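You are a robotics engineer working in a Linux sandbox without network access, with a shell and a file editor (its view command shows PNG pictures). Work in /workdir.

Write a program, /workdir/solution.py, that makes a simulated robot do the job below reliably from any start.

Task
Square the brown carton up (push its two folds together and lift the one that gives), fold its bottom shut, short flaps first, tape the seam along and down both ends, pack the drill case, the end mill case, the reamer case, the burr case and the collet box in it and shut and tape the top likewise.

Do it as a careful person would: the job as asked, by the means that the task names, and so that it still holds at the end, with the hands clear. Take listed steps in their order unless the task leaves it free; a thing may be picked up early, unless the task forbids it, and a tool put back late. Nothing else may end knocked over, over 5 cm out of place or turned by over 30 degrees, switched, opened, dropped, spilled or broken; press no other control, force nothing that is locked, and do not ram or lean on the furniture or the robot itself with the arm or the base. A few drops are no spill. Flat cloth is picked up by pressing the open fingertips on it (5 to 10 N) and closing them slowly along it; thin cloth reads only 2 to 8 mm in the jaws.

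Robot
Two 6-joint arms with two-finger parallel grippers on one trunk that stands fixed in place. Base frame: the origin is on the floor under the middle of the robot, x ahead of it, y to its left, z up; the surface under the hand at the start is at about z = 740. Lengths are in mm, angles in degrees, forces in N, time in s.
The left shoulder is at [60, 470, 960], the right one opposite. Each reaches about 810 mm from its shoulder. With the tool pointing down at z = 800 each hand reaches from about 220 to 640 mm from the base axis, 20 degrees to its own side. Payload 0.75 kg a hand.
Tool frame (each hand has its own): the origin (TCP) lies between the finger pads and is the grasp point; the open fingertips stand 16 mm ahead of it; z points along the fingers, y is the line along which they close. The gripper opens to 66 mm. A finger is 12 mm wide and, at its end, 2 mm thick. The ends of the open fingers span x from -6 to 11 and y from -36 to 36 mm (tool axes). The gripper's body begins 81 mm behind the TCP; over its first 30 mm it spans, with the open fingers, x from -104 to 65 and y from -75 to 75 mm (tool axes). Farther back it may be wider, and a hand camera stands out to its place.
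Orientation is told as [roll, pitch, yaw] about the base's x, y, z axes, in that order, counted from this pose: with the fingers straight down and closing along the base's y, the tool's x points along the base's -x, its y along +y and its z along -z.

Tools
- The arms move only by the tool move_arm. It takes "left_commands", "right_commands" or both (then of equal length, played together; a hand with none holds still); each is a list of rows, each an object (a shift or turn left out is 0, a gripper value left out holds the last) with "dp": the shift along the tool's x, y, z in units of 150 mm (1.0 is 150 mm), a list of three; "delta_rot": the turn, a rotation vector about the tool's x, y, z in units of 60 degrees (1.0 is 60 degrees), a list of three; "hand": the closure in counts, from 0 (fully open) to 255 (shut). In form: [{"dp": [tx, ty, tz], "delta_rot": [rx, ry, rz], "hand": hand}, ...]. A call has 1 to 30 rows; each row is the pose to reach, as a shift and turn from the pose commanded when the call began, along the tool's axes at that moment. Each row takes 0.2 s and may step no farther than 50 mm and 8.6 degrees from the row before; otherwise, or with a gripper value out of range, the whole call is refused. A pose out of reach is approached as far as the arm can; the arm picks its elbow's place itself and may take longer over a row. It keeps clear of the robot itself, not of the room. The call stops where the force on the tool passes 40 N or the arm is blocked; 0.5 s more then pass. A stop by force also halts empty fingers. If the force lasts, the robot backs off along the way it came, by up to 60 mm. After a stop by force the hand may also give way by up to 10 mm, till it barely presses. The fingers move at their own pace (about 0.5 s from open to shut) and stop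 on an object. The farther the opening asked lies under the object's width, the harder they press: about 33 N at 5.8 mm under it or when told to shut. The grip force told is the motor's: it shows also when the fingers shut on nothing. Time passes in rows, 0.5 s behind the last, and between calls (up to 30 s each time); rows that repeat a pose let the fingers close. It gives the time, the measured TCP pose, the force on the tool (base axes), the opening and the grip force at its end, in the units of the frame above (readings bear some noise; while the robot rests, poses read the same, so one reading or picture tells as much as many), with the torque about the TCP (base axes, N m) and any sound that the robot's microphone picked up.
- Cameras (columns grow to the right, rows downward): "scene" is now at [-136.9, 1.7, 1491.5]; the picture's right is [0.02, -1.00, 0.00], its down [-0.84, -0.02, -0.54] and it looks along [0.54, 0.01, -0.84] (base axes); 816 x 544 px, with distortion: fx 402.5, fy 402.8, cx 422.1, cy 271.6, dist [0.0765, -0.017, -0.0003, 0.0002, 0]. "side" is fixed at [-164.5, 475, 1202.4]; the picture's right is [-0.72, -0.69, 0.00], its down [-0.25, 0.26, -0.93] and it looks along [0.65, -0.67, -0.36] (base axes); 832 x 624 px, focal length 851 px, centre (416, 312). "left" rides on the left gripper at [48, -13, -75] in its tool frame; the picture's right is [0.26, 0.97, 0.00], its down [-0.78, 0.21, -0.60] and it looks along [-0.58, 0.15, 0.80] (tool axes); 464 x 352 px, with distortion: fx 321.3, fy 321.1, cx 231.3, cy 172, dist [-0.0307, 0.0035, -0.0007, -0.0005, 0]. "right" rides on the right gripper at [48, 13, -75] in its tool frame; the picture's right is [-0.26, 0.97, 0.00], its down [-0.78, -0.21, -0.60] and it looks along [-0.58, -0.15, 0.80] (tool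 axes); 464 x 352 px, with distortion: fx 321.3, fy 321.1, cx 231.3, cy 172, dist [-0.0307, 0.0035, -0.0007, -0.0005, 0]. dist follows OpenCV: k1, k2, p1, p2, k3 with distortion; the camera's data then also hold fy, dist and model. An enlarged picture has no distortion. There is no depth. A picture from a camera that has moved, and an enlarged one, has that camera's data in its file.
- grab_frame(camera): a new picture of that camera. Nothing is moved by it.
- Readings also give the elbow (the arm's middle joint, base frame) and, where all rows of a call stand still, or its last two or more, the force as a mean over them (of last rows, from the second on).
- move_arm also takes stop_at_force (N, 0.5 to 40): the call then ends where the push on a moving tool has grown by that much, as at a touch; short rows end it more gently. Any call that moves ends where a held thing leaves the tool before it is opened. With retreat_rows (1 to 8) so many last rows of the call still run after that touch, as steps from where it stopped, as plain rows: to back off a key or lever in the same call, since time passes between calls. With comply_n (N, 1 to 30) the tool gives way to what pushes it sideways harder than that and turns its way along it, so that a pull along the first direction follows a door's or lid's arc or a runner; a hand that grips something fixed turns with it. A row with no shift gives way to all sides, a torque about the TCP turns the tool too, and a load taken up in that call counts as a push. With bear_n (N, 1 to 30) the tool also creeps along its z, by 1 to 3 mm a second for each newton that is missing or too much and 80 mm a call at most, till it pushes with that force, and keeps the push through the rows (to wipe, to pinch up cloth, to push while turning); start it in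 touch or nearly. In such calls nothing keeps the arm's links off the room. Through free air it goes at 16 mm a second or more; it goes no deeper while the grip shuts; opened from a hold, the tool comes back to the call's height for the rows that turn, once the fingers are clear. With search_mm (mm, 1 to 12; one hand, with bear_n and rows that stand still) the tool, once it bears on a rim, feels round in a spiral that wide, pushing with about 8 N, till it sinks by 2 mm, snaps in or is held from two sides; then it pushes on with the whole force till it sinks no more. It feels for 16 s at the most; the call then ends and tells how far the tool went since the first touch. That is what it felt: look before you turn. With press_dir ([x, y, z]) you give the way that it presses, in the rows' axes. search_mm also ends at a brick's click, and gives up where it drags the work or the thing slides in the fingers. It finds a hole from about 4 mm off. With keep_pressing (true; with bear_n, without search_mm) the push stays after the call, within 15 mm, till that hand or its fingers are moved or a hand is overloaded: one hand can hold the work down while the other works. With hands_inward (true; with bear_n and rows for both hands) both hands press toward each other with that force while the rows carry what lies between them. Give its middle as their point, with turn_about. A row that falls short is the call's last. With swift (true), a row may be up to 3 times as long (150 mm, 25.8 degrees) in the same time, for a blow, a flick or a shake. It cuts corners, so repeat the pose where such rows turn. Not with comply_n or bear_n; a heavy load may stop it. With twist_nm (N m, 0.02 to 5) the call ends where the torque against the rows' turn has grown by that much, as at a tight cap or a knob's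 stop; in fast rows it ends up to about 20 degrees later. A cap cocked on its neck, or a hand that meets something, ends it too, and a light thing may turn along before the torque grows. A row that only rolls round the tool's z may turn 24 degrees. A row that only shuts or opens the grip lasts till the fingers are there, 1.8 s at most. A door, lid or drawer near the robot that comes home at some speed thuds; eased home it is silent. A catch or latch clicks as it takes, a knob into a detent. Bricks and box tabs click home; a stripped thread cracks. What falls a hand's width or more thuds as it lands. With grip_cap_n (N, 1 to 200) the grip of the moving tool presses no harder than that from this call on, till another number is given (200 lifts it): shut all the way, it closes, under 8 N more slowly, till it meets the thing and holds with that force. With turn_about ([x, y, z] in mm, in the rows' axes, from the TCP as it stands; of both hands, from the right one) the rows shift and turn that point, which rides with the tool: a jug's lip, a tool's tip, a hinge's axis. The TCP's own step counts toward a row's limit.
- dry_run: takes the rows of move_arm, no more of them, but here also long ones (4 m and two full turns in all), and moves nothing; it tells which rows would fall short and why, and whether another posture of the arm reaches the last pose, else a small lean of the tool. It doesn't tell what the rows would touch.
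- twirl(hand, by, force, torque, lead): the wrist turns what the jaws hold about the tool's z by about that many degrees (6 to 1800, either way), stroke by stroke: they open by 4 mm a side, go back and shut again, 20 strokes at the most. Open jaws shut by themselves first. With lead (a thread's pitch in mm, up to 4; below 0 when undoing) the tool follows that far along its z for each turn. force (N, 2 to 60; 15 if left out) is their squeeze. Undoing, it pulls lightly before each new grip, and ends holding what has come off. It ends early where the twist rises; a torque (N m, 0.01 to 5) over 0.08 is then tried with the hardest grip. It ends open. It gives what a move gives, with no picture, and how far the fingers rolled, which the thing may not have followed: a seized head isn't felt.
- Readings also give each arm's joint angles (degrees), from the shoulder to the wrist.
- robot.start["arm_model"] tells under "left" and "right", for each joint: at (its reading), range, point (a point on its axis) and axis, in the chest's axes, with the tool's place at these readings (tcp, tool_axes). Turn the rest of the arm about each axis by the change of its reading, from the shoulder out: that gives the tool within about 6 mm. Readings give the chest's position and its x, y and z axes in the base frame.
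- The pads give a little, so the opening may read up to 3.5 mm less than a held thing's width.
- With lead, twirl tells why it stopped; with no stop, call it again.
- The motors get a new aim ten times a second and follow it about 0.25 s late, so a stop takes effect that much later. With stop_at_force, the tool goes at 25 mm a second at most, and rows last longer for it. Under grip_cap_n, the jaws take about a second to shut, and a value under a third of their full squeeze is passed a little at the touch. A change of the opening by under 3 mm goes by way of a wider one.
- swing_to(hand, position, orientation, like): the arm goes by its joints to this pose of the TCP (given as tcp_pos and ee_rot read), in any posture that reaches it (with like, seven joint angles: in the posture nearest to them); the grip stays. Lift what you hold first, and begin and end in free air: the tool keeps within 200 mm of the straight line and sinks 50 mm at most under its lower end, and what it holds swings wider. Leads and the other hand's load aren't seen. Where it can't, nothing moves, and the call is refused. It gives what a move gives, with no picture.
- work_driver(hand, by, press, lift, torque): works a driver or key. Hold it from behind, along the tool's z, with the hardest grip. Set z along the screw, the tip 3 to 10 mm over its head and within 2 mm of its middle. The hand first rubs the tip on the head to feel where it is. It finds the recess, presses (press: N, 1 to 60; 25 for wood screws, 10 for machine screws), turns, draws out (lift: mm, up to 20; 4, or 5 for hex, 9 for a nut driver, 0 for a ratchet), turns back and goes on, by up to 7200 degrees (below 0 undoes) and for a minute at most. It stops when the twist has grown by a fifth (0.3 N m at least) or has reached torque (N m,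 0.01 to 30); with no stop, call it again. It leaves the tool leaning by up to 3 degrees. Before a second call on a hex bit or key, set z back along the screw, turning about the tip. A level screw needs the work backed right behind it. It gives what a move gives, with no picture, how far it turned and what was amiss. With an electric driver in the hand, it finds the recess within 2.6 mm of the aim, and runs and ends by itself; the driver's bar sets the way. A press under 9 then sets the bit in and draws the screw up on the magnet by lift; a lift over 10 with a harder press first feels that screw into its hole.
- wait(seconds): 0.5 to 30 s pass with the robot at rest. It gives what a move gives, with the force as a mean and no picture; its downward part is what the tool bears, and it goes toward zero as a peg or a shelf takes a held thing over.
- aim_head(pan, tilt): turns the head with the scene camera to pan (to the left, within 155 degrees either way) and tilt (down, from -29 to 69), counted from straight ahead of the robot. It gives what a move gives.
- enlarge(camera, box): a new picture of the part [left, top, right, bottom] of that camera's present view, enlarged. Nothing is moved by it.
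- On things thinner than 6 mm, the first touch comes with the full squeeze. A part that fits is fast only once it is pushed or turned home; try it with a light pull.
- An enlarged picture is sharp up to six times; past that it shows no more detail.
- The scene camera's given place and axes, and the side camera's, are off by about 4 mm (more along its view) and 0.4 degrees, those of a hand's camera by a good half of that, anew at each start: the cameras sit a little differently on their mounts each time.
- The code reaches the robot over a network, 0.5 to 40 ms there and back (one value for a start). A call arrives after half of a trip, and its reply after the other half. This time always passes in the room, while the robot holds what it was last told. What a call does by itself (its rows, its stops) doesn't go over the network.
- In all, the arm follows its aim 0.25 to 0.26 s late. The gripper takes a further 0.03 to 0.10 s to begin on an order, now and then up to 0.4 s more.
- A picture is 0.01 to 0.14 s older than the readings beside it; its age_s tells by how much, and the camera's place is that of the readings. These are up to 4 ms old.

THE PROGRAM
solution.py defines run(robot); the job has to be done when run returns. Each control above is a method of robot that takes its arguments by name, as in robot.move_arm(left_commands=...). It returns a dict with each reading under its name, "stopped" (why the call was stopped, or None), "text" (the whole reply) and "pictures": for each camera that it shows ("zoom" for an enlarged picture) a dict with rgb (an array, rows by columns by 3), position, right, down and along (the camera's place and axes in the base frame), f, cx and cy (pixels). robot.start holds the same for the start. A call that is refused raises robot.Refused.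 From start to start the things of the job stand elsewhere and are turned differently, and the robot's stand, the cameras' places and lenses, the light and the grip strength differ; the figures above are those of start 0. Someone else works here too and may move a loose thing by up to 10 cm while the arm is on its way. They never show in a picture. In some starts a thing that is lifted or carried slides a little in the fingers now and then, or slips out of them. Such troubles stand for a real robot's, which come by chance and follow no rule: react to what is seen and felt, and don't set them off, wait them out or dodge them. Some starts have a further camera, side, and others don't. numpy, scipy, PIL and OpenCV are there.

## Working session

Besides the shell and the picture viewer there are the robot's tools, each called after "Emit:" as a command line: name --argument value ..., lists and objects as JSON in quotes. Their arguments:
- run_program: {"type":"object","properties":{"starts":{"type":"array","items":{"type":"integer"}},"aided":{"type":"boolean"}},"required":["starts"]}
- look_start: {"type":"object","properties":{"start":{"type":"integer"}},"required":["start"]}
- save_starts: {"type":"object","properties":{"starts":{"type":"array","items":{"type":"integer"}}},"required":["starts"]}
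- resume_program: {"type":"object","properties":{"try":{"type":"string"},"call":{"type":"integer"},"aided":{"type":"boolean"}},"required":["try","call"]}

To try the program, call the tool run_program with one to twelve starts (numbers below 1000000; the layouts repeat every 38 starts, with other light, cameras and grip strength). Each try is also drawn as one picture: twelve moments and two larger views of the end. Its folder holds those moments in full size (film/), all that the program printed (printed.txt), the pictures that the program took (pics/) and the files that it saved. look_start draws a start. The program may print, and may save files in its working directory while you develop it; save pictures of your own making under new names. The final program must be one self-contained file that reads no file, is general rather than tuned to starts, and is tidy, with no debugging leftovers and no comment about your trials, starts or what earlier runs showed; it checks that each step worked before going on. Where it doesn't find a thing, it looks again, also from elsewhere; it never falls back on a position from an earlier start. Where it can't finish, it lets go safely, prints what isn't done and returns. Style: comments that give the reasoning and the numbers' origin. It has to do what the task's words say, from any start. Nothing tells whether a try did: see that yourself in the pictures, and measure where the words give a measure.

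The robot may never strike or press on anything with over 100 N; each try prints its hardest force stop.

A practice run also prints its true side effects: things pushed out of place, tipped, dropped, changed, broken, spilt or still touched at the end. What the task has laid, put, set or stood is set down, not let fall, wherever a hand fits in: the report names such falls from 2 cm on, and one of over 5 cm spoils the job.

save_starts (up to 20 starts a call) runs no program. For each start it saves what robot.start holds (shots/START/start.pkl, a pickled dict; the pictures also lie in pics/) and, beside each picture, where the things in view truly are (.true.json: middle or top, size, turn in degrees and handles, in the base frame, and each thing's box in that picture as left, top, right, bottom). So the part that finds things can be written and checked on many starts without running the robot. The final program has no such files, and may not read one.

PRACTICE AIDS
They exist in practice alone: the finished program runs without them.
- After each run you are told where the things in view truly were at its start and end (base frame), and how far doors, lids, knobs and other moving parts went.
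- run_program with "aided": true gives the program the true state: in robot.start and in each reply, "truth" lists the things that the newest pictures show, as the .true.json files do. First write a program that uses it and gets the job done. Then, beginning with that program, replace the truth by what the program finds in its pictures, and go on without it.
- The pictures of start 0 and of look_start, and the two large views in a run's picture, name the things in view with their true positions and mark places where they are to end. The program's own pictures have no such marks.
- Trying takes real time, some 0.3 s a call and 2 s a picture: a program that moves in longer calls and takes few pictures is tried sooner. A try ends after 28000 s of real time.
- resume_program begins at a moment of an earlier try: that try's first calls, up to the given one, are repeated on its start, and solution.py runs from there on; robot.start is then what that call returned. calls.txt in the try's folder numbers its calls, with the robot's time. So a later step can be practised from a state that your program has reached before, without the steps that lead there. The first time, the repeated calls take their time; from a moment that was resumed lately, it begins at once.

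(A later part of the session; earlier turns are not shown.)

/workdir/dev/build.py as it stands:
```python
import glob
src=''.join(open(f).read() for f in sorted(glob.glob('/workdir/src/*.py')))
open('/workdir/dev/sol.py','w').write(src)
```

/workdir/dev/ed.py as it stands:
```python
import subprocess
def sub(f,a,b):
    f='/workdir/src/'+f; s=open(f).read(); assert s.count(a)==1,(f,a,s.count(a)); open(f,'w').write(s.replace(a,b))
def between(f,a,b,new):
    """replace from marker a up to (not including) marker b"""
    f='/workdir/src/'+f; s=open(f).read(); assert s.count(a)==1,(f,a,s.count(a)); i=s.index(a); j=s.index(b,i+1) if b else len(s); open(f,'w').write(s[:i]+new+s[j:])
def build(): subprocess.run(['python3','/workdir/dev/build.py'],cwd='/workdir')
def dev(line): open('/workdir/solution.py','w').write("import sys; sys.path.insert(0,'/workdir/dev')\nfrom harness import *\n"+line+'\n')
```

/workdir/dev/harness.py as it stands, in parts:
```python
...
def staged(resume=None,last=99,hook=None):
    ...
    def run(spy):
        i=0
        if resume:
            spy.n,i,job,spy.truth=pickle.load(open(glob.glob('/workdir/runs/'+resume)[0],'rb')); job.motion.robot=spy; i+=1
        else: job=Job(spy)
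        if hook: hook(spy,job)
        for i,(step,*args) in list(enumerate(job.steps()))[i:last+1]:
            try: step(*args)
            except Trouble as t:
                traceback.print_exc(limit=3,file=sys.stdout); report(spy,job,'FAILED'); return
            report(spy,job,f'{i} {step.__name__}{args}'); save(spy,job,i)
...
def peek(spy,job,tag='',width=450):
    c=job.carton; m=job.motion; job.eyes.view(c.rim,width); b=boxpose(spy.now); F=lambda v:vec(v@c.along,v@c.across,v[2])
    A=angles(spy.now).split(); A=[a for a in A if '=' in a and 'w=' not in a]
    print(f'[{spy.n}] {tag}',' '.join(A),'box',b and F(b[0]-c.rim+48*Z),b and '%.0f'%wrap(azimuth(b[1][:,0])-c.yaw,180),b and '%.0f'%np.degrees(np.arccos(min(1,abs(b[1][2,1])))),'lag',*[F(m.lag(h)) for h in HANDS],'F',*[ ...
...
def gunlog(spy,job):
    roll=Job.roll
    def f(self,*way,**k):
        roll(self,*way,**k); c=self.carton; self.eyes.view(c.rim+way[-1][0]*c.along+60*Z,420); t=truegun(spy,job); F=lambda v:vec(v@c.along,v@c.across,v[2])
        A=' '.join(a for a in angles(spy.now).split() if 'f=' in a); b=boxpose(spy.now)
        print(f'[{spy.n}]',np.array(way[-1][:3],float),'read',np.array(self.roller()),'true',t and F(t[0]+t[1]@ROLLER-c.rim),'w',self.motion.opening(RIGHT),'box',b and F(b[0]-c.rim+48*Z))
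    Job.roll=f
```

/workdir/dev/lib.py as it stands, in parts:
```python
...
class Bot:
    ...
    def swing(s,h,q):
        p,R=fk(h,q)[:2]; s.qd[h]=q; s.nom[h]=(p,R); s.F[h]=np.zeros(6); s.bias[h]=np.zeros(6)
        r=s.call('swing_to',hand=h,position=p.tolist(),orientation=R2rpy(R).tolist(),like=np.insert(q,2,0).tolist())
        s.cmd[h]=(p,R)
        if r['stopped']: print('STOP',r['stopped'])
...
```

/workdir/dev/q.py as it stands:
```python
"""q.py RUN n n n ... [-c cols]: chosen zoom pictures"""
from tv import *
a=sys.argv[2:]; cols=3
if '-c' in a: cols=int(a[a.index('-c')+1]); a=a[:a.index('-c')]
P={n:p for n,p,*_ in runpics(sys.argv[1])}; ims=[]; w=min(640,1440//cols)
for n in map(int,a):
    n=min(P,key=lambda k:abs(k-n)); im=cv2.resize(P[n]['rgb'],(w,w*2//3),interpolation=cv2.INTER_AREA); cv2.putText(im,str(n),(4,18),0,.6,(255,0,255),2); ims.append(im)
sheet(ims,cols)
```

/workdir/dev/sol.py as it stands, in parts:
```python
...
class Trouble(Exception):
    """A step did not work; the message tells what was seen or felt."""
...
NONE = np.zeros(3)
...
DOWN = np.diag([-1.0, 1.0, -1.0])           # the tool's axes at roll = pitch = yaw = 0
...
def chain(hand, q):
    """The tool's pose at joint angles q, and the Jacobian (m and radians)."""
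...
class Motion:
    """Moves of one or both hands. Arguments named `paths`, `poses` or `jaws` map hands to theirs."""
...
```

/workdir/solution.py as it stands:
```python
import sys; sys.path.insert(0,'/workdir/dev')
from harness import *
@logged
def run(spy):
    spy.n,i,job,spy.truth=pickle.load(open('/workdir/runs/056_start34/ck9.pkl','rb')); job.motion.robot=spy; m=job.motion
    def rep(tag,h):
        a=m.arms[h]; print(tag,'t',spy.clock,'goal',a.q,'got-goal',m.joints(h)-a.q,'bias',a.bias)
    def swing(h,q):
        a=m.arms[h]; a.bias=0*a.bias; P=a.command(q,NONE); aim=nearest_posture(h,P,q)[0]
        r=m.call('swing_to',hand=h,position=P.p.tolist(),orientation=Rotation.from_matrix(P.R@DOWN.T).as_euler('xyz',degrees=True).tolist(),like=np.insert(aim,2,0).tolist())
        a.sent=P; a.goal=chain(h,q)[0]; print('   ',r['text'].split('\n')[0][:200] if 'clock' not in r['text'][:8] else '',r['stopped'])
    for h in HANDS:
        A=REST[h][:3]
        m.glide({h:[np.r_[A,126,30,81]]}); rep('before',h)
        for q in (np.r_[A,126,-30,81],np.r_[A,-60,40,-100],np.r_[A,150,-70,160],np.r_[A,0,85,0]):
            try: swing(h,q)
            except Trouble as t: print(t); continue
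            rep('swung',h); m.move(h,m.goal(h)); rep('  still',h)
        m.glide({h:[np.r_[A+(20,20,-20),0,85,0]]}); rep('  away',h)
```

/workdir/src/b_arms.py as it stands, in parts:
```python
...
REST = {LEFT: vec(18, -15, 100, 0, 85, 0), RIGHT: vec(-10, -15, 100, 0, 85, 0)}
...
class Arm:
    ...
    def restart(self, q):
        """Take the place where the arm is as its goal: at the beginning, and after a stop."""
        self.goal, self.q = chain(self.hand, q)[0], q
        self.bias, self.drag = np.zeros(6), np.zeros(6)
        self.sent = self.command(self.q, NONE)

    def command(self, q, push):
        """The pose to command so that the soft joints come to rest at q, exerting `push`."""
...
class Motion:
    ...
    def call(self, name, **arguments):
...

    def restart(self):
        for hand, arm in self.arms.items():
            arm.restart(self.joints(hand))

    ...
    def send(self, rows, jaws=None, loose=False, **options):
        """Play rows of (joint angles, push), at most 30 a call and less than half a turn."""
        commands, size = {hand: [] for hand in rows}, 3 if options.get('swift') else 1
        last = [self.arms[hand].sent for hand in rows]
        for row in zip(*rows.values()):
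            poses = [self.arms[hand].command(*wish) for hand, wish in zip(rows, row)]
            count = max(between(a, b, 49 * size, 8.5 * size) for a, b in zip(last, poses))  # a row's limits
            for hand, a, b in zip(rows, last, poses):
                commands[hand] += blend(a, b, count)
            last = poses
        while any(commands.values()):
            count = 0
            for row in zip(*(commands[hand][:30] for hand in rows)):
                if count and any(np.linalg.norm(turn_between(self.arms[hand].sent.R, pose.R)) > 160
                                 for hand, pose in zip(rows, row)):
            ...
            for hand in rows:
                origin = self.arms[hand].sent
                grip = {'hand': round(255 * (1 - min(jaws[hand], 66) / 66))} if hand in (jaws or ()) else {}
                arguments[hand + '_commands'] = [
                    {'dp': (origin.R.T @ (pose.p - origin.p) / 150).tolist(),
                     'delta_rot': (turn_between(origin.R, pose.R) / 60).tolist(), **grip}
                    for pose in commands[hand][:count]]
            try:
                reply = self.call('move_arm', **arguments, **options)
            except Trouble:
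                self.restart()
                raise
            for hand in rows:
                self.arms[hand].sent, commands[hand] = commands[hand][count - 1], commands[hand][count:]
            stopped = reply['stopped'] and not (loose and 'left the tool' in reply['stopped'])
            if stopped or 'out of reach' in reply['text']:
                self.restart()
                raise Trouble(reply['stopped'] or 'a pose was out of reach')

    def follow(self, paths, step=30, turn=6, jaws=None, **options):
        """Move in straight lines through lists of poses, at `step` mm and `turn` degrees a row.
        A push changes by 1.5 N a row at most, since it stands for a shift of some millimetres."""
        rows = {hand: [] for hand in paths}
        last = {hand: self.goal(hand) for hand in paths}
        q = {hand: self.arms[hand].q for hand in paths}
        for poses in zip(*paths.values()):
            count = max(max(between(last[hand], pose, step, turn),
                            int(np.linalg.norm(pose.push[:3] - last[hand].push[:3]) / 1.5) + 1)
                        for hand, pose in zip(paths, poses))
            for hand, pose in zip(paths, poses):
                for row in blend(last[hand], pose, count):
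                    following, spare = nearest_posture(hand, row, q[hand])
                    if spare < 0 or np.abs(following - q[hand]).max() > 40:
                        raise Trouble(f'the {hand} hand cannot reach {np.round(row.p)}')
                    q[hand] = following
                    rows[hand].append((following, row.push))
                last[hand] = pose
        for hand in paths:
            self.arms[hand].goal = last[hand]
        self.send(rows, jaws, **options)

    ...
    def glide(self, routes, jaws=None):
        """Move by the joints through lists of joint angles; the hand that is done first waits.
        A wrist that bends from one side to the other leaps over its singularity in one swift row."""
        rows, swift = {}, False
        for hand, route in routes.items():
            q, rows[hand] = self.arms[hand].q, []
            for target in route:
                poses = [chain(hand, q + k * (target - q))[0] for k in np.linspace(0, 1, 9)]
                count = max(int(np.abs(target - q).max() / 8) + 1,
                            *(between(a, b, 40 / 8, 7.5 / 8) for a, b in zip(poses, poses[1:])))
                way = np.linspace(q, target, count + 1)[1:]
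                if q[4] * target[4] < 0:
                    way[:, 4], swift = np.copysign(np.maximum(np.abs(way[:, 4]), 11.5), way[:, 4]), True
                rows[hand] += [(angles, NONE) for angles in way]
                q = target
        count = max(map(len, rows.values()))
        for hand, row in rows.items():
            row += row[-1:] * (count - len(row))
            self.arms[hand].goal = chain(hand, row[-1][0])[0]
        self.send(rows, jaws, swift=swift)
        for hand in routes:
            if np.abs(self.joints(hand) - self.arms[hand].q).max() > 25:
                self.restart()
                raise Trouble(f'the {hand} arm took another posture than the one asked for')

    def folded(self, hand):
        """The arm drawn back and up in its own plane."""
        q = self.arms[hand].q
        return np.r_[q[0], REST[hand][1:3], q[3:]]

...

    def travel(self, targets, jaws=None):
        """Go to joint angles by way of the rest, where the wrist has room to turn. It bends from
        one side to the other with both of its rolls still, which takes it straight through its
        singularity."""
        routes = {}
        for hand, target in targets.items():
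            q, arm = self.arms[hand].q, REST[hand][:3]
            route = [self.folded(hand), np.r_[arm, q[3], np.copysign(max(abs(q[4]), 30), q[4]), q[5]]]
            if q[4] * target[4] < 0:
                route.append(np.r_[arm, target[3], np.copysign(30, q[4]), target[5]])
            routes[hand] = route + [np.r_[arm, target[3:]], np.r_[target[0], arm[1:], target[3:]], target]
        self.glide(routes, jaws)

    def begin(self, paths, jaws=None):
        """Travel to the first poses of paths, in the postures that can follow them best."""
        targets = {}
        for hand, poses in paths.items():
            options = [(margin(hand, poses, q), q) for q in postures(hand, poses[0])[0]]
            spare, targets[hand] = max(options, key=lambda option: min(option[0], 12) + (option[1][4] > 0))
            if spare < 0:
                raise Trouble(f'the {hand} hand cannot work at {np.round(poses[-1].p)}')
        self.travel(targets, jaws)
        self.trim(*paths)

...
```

```bash
cd /workdir/dev; python3 - <<'E'
from ed import *
sub('b_arms.py',"        commands, size = {hand: [] for hand in rows}, 3 if options.get('swift') else 1\n","        commands = {hand: [] for hand in rows}\n")
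sub('b_arms.py',"count = max(between(a, b, 49 * size, 8.5 * size) for a, b in zip(last, poses))  # a row's limits","count = max(between(a, b, 49, 8.5) for a, b in zip(last, poses))    # a row's limits")
sub('b_arms.py','''the hand that is done first waits.
        A wrist that bends from one side to the other leaps over its singularity in one swift row."""
        rows, swift = {}, False
''','''the hand that is done first waits."""
        rows = {}
''')
between('b_arms.py',"                way = np.linspace(q, target, count + 1)[1:]","                q = target\n","                rows[hand] += [(angles, NONE) for angles in np.linspace(q, target, count + 1)[1:]]\n")
sub('b_arms.py',"self.send(rows, jaws, swift=swift)","self.send(rows, jaws)")
sub('b_arms.py',"        self.sent = self.command(self.q, NONE)\n","        self.sent, self.guessed = self.command(self.q, NONE), True\n")
between('b_arms.py',"    def travel(self","    def begin(self",'''    def swing(self, hand, q):
        """swing_to takes the wrist through its singularity. It also names a pose outright, whereas
        rows count from the last command, which after a stop is only guessed."""
        arm = self.arms[hand]
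        arm.bias, arm.guessed = np.zeros(6), False
        arm.goal, arm.sent = chain(hand, q)[0], arm.command(q, NONE)
        turn = Rotation.from_matrix(arm.sent.R @ DOWN.T).as_euler('xyz', degrees=True)
        self.act('swing_to', hand=hand, position=arm.sent.p.tolist(), orientation=turn.tolist(),
                 like=np.insert(q, 2, 0).tolist())

    def travel(self, targets, jaws=None):
        """Go to joint angles by way of the rest, where the wrist has room to turn."""
        def resting(hand, bend):
            q = self.arms[hand].q
            return np.r_[REST[hand][:3], q[3], bend, q[5]]

        bends = {hand: self.arms[hand].q[4] for hand in targets}
        routes = {hand: [self.folded(hand), resting(hand, np.copysign(max(abs(bend), 30), bend))]
                  for hand, bend in bends.items()}
        swings = [hand for hand in targets if bends[hand] * targets[hand][4] < 0 or self.arms[hand].guessed]
        if swings:
            self.glide({hand: [route[0], resting(hand, np.copysign(30, bends[hand]))]
                        for hand, route in routes.items()}, jaws)
            for hand in swings:
                self.swing(hand, resting(hand, np.copysign(30, targets[hand][4])))
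            routes = {hand: [] for hand in targets}
        for hand, target in targets.items():
            arm = REST[hand][:3]
            routes[hand] += [np.r_[arm, target[3:]], np.r_[target[0], arm[1:], target[3:]], target]
        self.glide(routes, jaws)

''')
between('b_arms.py',"            try:\n                reply = self.call('move_arm'","    def follow(self",'''            self.act('move_arm', loose, **arguments, **options)
            for hand in rows:
                self.arms[hand].sent, commands[hand] = commands[hand][count - 1], commands[hand][count:]

''')
sub('b_arms.py','''    def restart(self):
        for hand, arm''','''    def act(self, name, loose=False, **arguments):
        """A call that moves. With `loose`, the jaws may lose what they pinch."""
        try:
            reply = self.call(name, **arguments)
            if reply['stopped'] and not (loose and 'left the tool' in reply['stopped']):
                raise Trouble(reply['stopped'])
            if 'out of reach' in reply['text']:
                raise Trouble('a pose was out of reach')
        except Trouble:
            self.restart()
            raise

    def restart(self):
        for hand, arm''')
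build()
s=open('harness.py').read(); s=s.replace("job.motion.robot=spy; i+=1","job.motion.robot=spy; i+=1; [a.__dict__.setdefault('guessed',True) for a in job.motion.arms.values()]"); open('harness.py','w').write(s)
dev("run=staged('056_start34/ck9.pkl',18)")
E
```

```text
(no output)
```

Emit:
resume_program --try "056_start34" --call 318 --aided true

```text
start 34: the program ran to its end; ended at 1030 s after 183 calls; force stops 0; side effects: none; picture: runs/058_start34/film.png
truly, at the start (base frame, mm): brown carton middle [416.0, -64.0, 742.0], turned -77.0 degrees; drill case middle [472.0, 144.0, 751.0], turned -87.0 degrees; brown carton inside top [375.0, -74.0, 818.0], turned -77.0 degrees; end mill case middle [502.0, 323.0, 752.0], turned -127.0 degrees; reamer case middle [638.0, 231.0, 753.0], turned 14.0 degrees; burr case middle [320.0, 191.0, 750.0], turned -66.0 degrees; collet box middle [614.0, 320.0, 764.0], turned -37.0 degrees; brown carton left bottom flap middle [330.0, -58.0, 748.0], turned to 0.0 degrees (shut 90.0, open 0.0); brown carton front bottom flap middle [332.0, -84.0, 742.0], turned to 0.0 degrees (shut 90.0, open 0.0); brown carton back bottom flap middle [366.0, -230.0, 751.0], turned to 0.0 degrees (shut 90.0, open 0.0); brown carton left wall middle [411.0, -40.0, 748.0], turned to 2.0 degrees (shut 90.0, open 0.0); brown carton back wall middle [450.0, -210.0, 751.0], turned to 178.0 degrees (shut 90.0, open 0.0); brown carton left top flap middle [491.0, -21.0, 748.0], turned to 0.0 degrees (shut 90.0, open 0.0); brown carton front top flap middle [500.0, -45.0, 742.0], turned to 0.0 degrees (shut 90.0, open 0.0); brown carton back top flap middle [534.0, -191.0, 751.0], turned to 0.0 degrees (shut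 90.0, open 0.0)
truly, at the end (base frame, mm): brown carton middle [439.0, -23.0, 790.0], turned -41.0 degrees; drill case middle [449.0, -114.0, 758.0], turned 41.0 degrees; end mill case middle [350.0, -44.0, 759.0], turned -129.0 degrees; reamer case middle [390.0, -80.0, 756.0], turned 49.0 degrees; burr case middle [370.0, -101.0, 779.0], turned -133.0 degrees; collet box middle [415.0, -51.0, 793.0], turned 50.0 degrees; blue tape gun middle [562.0, -467.0, 769.0], turned 6.0 degrees; brown carton back top flap middle [319.0, -170.0, 851.0], turned to -69.7 degrees (shut 90.0, open 0.0); brown carton right top flap middle [438.0, -126.0, 841.0], turned to 79.5 degrees (shut 90.0, open 0.0); brown carton front top flap middle [461.0, 2.0, 855.0], turned to -63.4 degrees (shut 90.0, open 0.0)
truly, parts that move: brown carton left bottom flap turns from 90 (shut) to 0 (open) degrees: 0 at the start, 0 to 92.2 on the way, 89.7 at the end; brown carton front bottom flap turns from 90 (shut) to 0 (open) degrees: 0 at the start, 0 to 90 on the way, 90 at the end; brown carton back bottom flap turns from 90 (shut) to 0 (open) degrees: 0 at the start, 0 to 90.4 on the way, 90 at the end; brown carton left wall turns from 90 (shut) to 0 (open) degrees: 2 at the start, 2 to 87.9 on the way, 87.9 at the end; brown carton back wall turns from 90 (shut) to 0 (open) degrees: 178 at the start, 92.1 to 178 on the way, 92.1 at the end; brown carton left top flap turns from 90 (shut) to 0 (open) degrees: 0 at the start, 0 to 124 on the way, 74.7 at the end; brown carton front top flap turns from 90 (shut) to 0 (open) degrees: 0 at the start, -122 to 0.5 on the way, -63.4 at the end; brown carton back top flap turns from 90 (shut) to 0 (open) degrees: 0 at the start, -123.4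 to 0.6 on the way, -69.7 at the end
```

```bash
cd /workdir; cat runs/058*/log.txt | cut -c1-220 
```

```text
== [337] 10 turn_over[] t=666 cpu=7 heard 
    [428.0, 5.0, 790.0] -89.0 90 ftf=0.5 ltf=0
    true [351.6   2.3 789.7] yaw -88.5 up [-0.  0.  1.] th 90 | seen [354.2  -0.2  90.5   2.  838.    0.    0.    0.    0. ]
== [358] 11 spread_long_flaps[] t=706 cpu=13 heard 
    [427.0, 4.0, 790.0] -89.0 90 btf=-70.6 ftf=-69.5 lbf=89.7 ltf=0 lw=87.9
    true [350.5   0.  790. ] yaw -89.2 up [ 0. -0.  1.] th 87.9 | seen [347.1  -1.3  90.8   1.8 838.    0.    0.  -65.  -65. ]
== [375] 12 pack['drill case'] t=742 cpu=17 heard 
    [403.0, 30.0, 790.0] -76.0 90 ltf=0
== [392] 13 pack['end mill case'] t=774 cpu=21 heard 
    [403.0, 30.0, 790.0] -76.0 90 ltf=0
== [410] 14 pack['reamer case'] t=810 cpu=25 heard 
    [403.0, 30.0, 790.0] -76.0 90 ftf=-63.4 ltf=0 lw=87.9
    true [328.9   8.9 789.8] yaw -76.0 up [-0.  0.  1.] th 87.9 | seen [326.    6.2 103.9   1.  838.    0.    0.  -65.  -50. ]
== [431] 15 pack['burr case'] t=850 cpu=35 heard 
    [403.0, 30.0, 790.0] -76.0 90 ftf=-63.4 ltf=0 lw=87.9
    true [328.9   8.9 789.8] yaw -76.0 up [-0.  0.  1.] th 87.9 | seen [327.1   6.9 102.9   0.2 838.    0.    0.  -65.  -50. ]
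== [452] 16 pack['collet box'] t=890 cpu=45 heard 
    [403.0, 30.0, 790.0] -76.0 90 ltf=0
== [479] 17 slide_back[] t=939 cpu=72 heard 
    [439.0, -23.0, 790.0] -41.0 90 btf=-69.7 rtf=-0
    true [389.6 -83.1 790.2] yaw -39.9 up [ 0. -0.  1.] th 90 | seen [390.  -87.7 138.9  -1.1 838.    0.    0.  -65.  -50. ]
== [501] 18 fold_short_flaps[30, 25] t=1029 cpu=103 heard 
    [439.0, -23.0, 790.0] -41.0 90 btf=-69.7 ftf=-63.4 rtf=79.5
    true [389.6 -82.9 790. ] yaw -39.8 up [ 0. -0.  1.] th 90 | seen [388.4 -85.5 139.5   0.  838.   70.   70.  -65.  -55. ]
```

View /workdir/runs/058_start34/film.png

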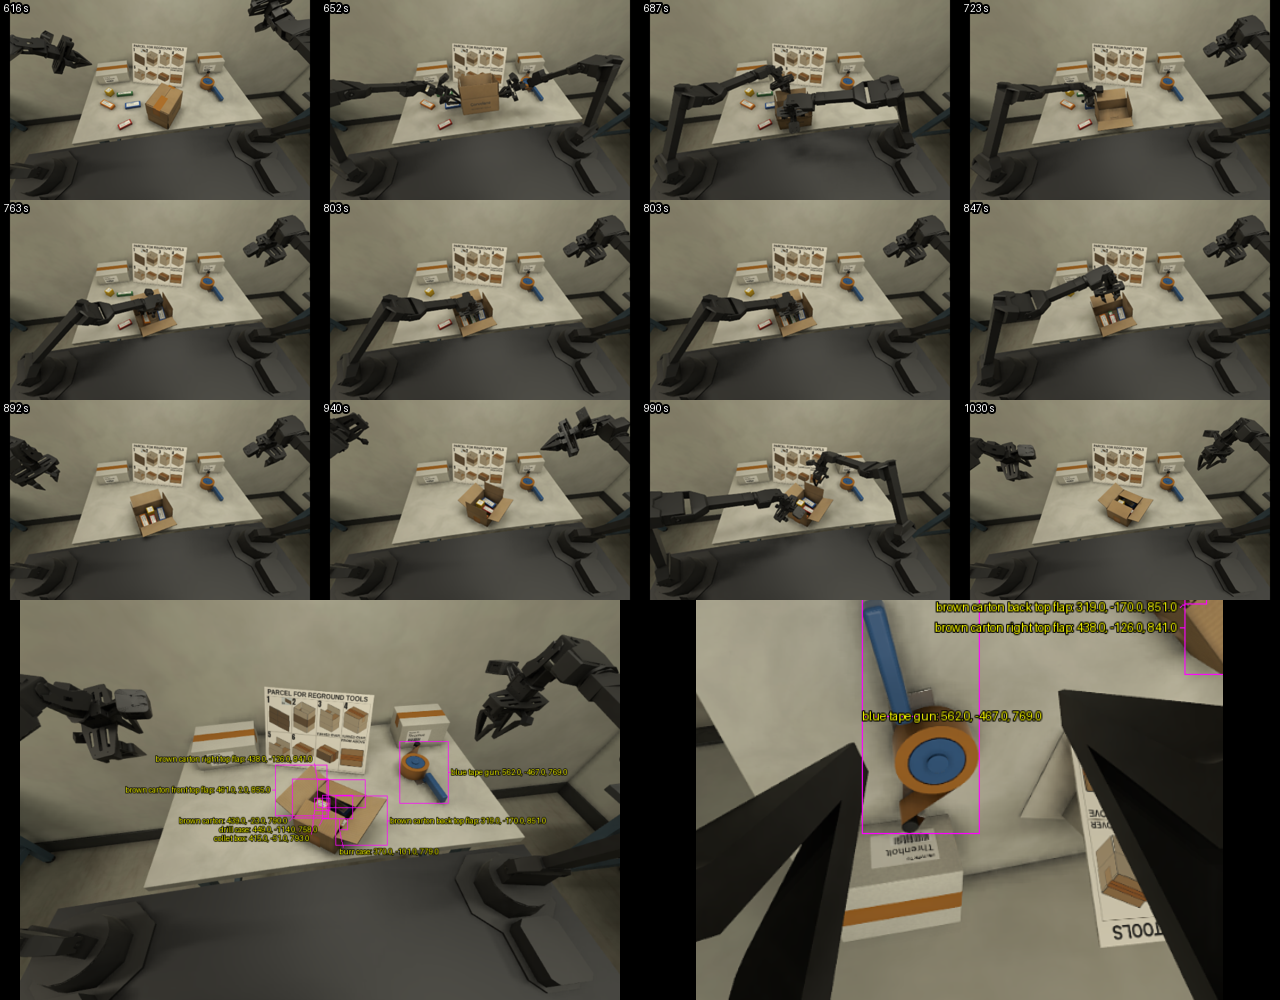

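```bash
cd /workdir/dev; rm -f ../view/s.png; python3 q.py 058_start34 358 363 375 392 410 452 479 501 -c 4; sed -n 359,376p ../runs/058_start34/calls.txt | tr '\n' ';'
```

```text
359 707.9 s enlarge;360 709.9 s enlarge;361 717.9 s move_arm;362 717.9 s enlarge;363 719.6 s move_arm;364 720.4 s move_arm;365 721.9 s move_arm;366 723.0 s move_arm;367 725.8 s move_arm;368 729.6 s move_arm;369 732.3 s move_arm;370 733.0 s move_arm;371 734.6 s move_arm;372 735.7 s move_arm;373 738.3 s move_arm;374 741.9 s move_arm;375 741.9 s enlarge;376 742.1 s enlarge;
```

View /workdir/view/s.png

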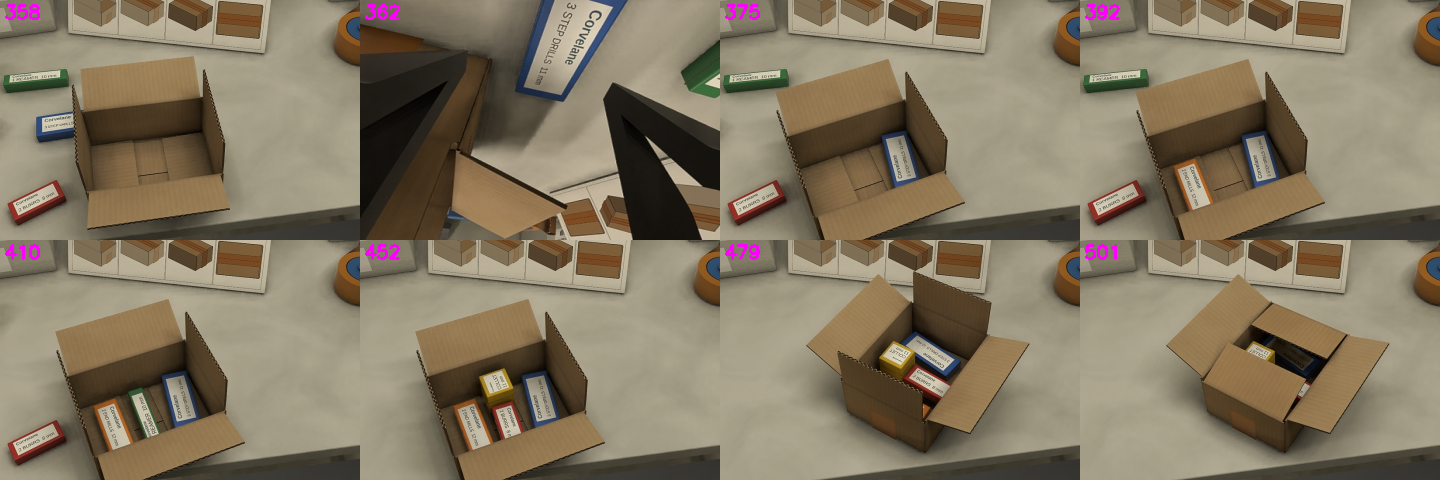

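```bash
cd /workdir/dev; python3 - <<'E'
from ed import *
dev('''def hook(spy,job):
    both=Motion.both
    def f(self,*a,**k): both(self,*a,**k); peek(spy,job)
    Motion.both=f; gunlog(spy,job)
run=staged('058_start34/ck18.pkl',99,hook)''')
E
```

```text
(no output)
```

Emit:
resume_program --try "058_start34" --call 501 --aided true

```text
start 34: the program ran to its end; ended at 1031 s after 2 calls; force stops 0; side effects: none; picture: runs/059_start34/film.png
truly, at the start (base frame, mm): brown carton middle [416.0, -64.0, 742.0], turned -77.0 degrees; drill case middle [472.0, 144.0, 751.0], turned -87.0 degrees; brown carton inside top [375.0, -74.0, 818.0], turned -77.0 degrees; end mill case middle [502.0, 323.0, 752.0], turned -127.0 degrees; reamer case middle [638.0, 231.0, 753.0], turned 14.0 degrees; burr case middle [320.0, 191.0, 750.0], turned -66.0 degrees; collet box middle [614.0, 320.0, 764.0], turned -37.0 degrees; brown carton left bottom flap middle [330.0, -58.0, 748.0], turned to 0.0 degrees (shut 90.0, open 0.0); brown carton front bottom flap middle [332.0, -84.0, 742.0], turned to 0.0 degrees (shut 90.0, open 0.0); brown carton back bottom flap middle [366.0, -230.0, 751.0], turned to 0.0 degrees (shut 90.0, open 0.0); brown carton left wall middle [411.0, -40.0, 748.0], turned to 2.0 degrees (shut 90.0, open 0.0); brown carton back wall middle [450.0, -210.0, 751.0], turned to 178.0 degrees (shut 90.0, open 0.0); brown carton left top flap middle [491.0, -21.0, 748.0], turned to 0.0 degrees (shut 90.0, open 0.0); brown carton front top flap middle [500.0, -45.0, 742.0], turned to 0.0 degrees (shut 90.0, open 0.0); brown carton back top flap middle [534.0, -191.0, 751.0], turned to 0.0 degrees (shut 90.0, open 0.0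)
truly, at the end (base frame, mm): brown carton middle [438.0, -24.0, 790.0], turned -41.0 degrees; drill case middle [450.0, -115.0, 758.0], turned 40.0 degrees; end mill case middle [352.0, -43.0, 759.0], turned -131.0 degrees; reamer case middle [391.0, -80.0, 756.0], turned 48.0 degrees; burr case middle [373.0, -100.0, 779.0], turned -133.0 degrees; collet box middle [418.0, -52.0, 793.0], turned 48.0 degrees; blue tape gun middle [562.0, -467.0, 769.0], turned 6.0 degrees; brown carton back top flap middle [319.0, -171.0, 852.0], turned to -68.9 degrees (shut 90.0, open 0.0); brown carton right top flap middle [438.0, -127.0, 841.0], turned to 78.9 degrees (shut 90.0, open 0.0); brown carton front top flap middle [460.0, 2.0, 855.0], turned to -63.4 degrees (shut 90.0, open 0.0)
truly, parts that move: brown carton left bottom flap turns from 90 (shut) to 0 (open) degrees: 0 at the start, 0 to 92.2 on the way, 89.7 at the end; brown carton front bottom flap turns from 90 (shut) to 0 (open) degrees: 0 at the start, 0 to 90 on the way, 90 at the end; brown carton back bottom flap turns from 90 (shut) to 0 (open) degrees: 0 at the start, 0 to 90.4 on the way, 90 at the end; brown carton left wall turns from 90 (shut) to 0 (open) degrees: 2 at the start, 2 to 87.9 on the way, 87.9 at the end; brown carton back wall turns from 90 (shut) to 0 (open) degrees: 178 at the start, 92.1 to 178 on the way, 92.1 at the end; brown carton left top flap turns from 90 (shut) to 0 (open) degrees: 0 at the start, 0 to 123.3 on the way, 74.3 at the end; brown carton front top flap turns from 90 (shut) to 0 (open) degrees: 0 at the start, -122 to 0.5 on the way, -63.4 at the end; brown carton back top flap turns from 90 (shut) to 0 (open) degrees: 0 at the start, -122.1 to 1.6 on the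 way, -68.9 at the end
```

```bash
cd /workdir; grep -v "NOTE heard: rip" runs/059*/log.txt | cut -c1-200 
```

```text
Traceback (most recent call last):
  File "/workdir/dev/harness.py", line 60, in run
    try: step(*args)
         ~~~~^^^^^^^
  File "/workdir/dev/sol.py", line 1646, in fold_long_flaps
    carton = self.carton = self.approach(self.look, lambda carton: by_hand(route(carton)), {LEFT: 60, RIGHT: 0})
                           ~~~~~~~~~~~~~^^^^^^^^^^^^^^^^^^^^^^^^^^^^^^^^^^^^^^^^^^^^^^^^^^^^^^^^^^^^^^^^^^^^^^^^
  File "/workdir/dev/sol.py", line 1428, in approach
    self.motion.begin(route(found), jaws)
    ~~~~~~~~~~~~~~~~~^^^^^^^^^^^^^^^^^^^^
sol.Trouble: the right hand cannot work at [ 373. -119.  854.]
== [503] FAILED t=0 cpu=3 heard 
    [438.0, -24.0, 790.0] -41.0 90 btf=-68.9 ftf=-63.4 rtf=78.9
    true [389.  -83.9 790. ] yaw -39.4 up [ 0. -0.  1.] th 90 | seen [388.4 -87.  139.5   0.8 838.   70.   70.  -65.  -60. ]
```

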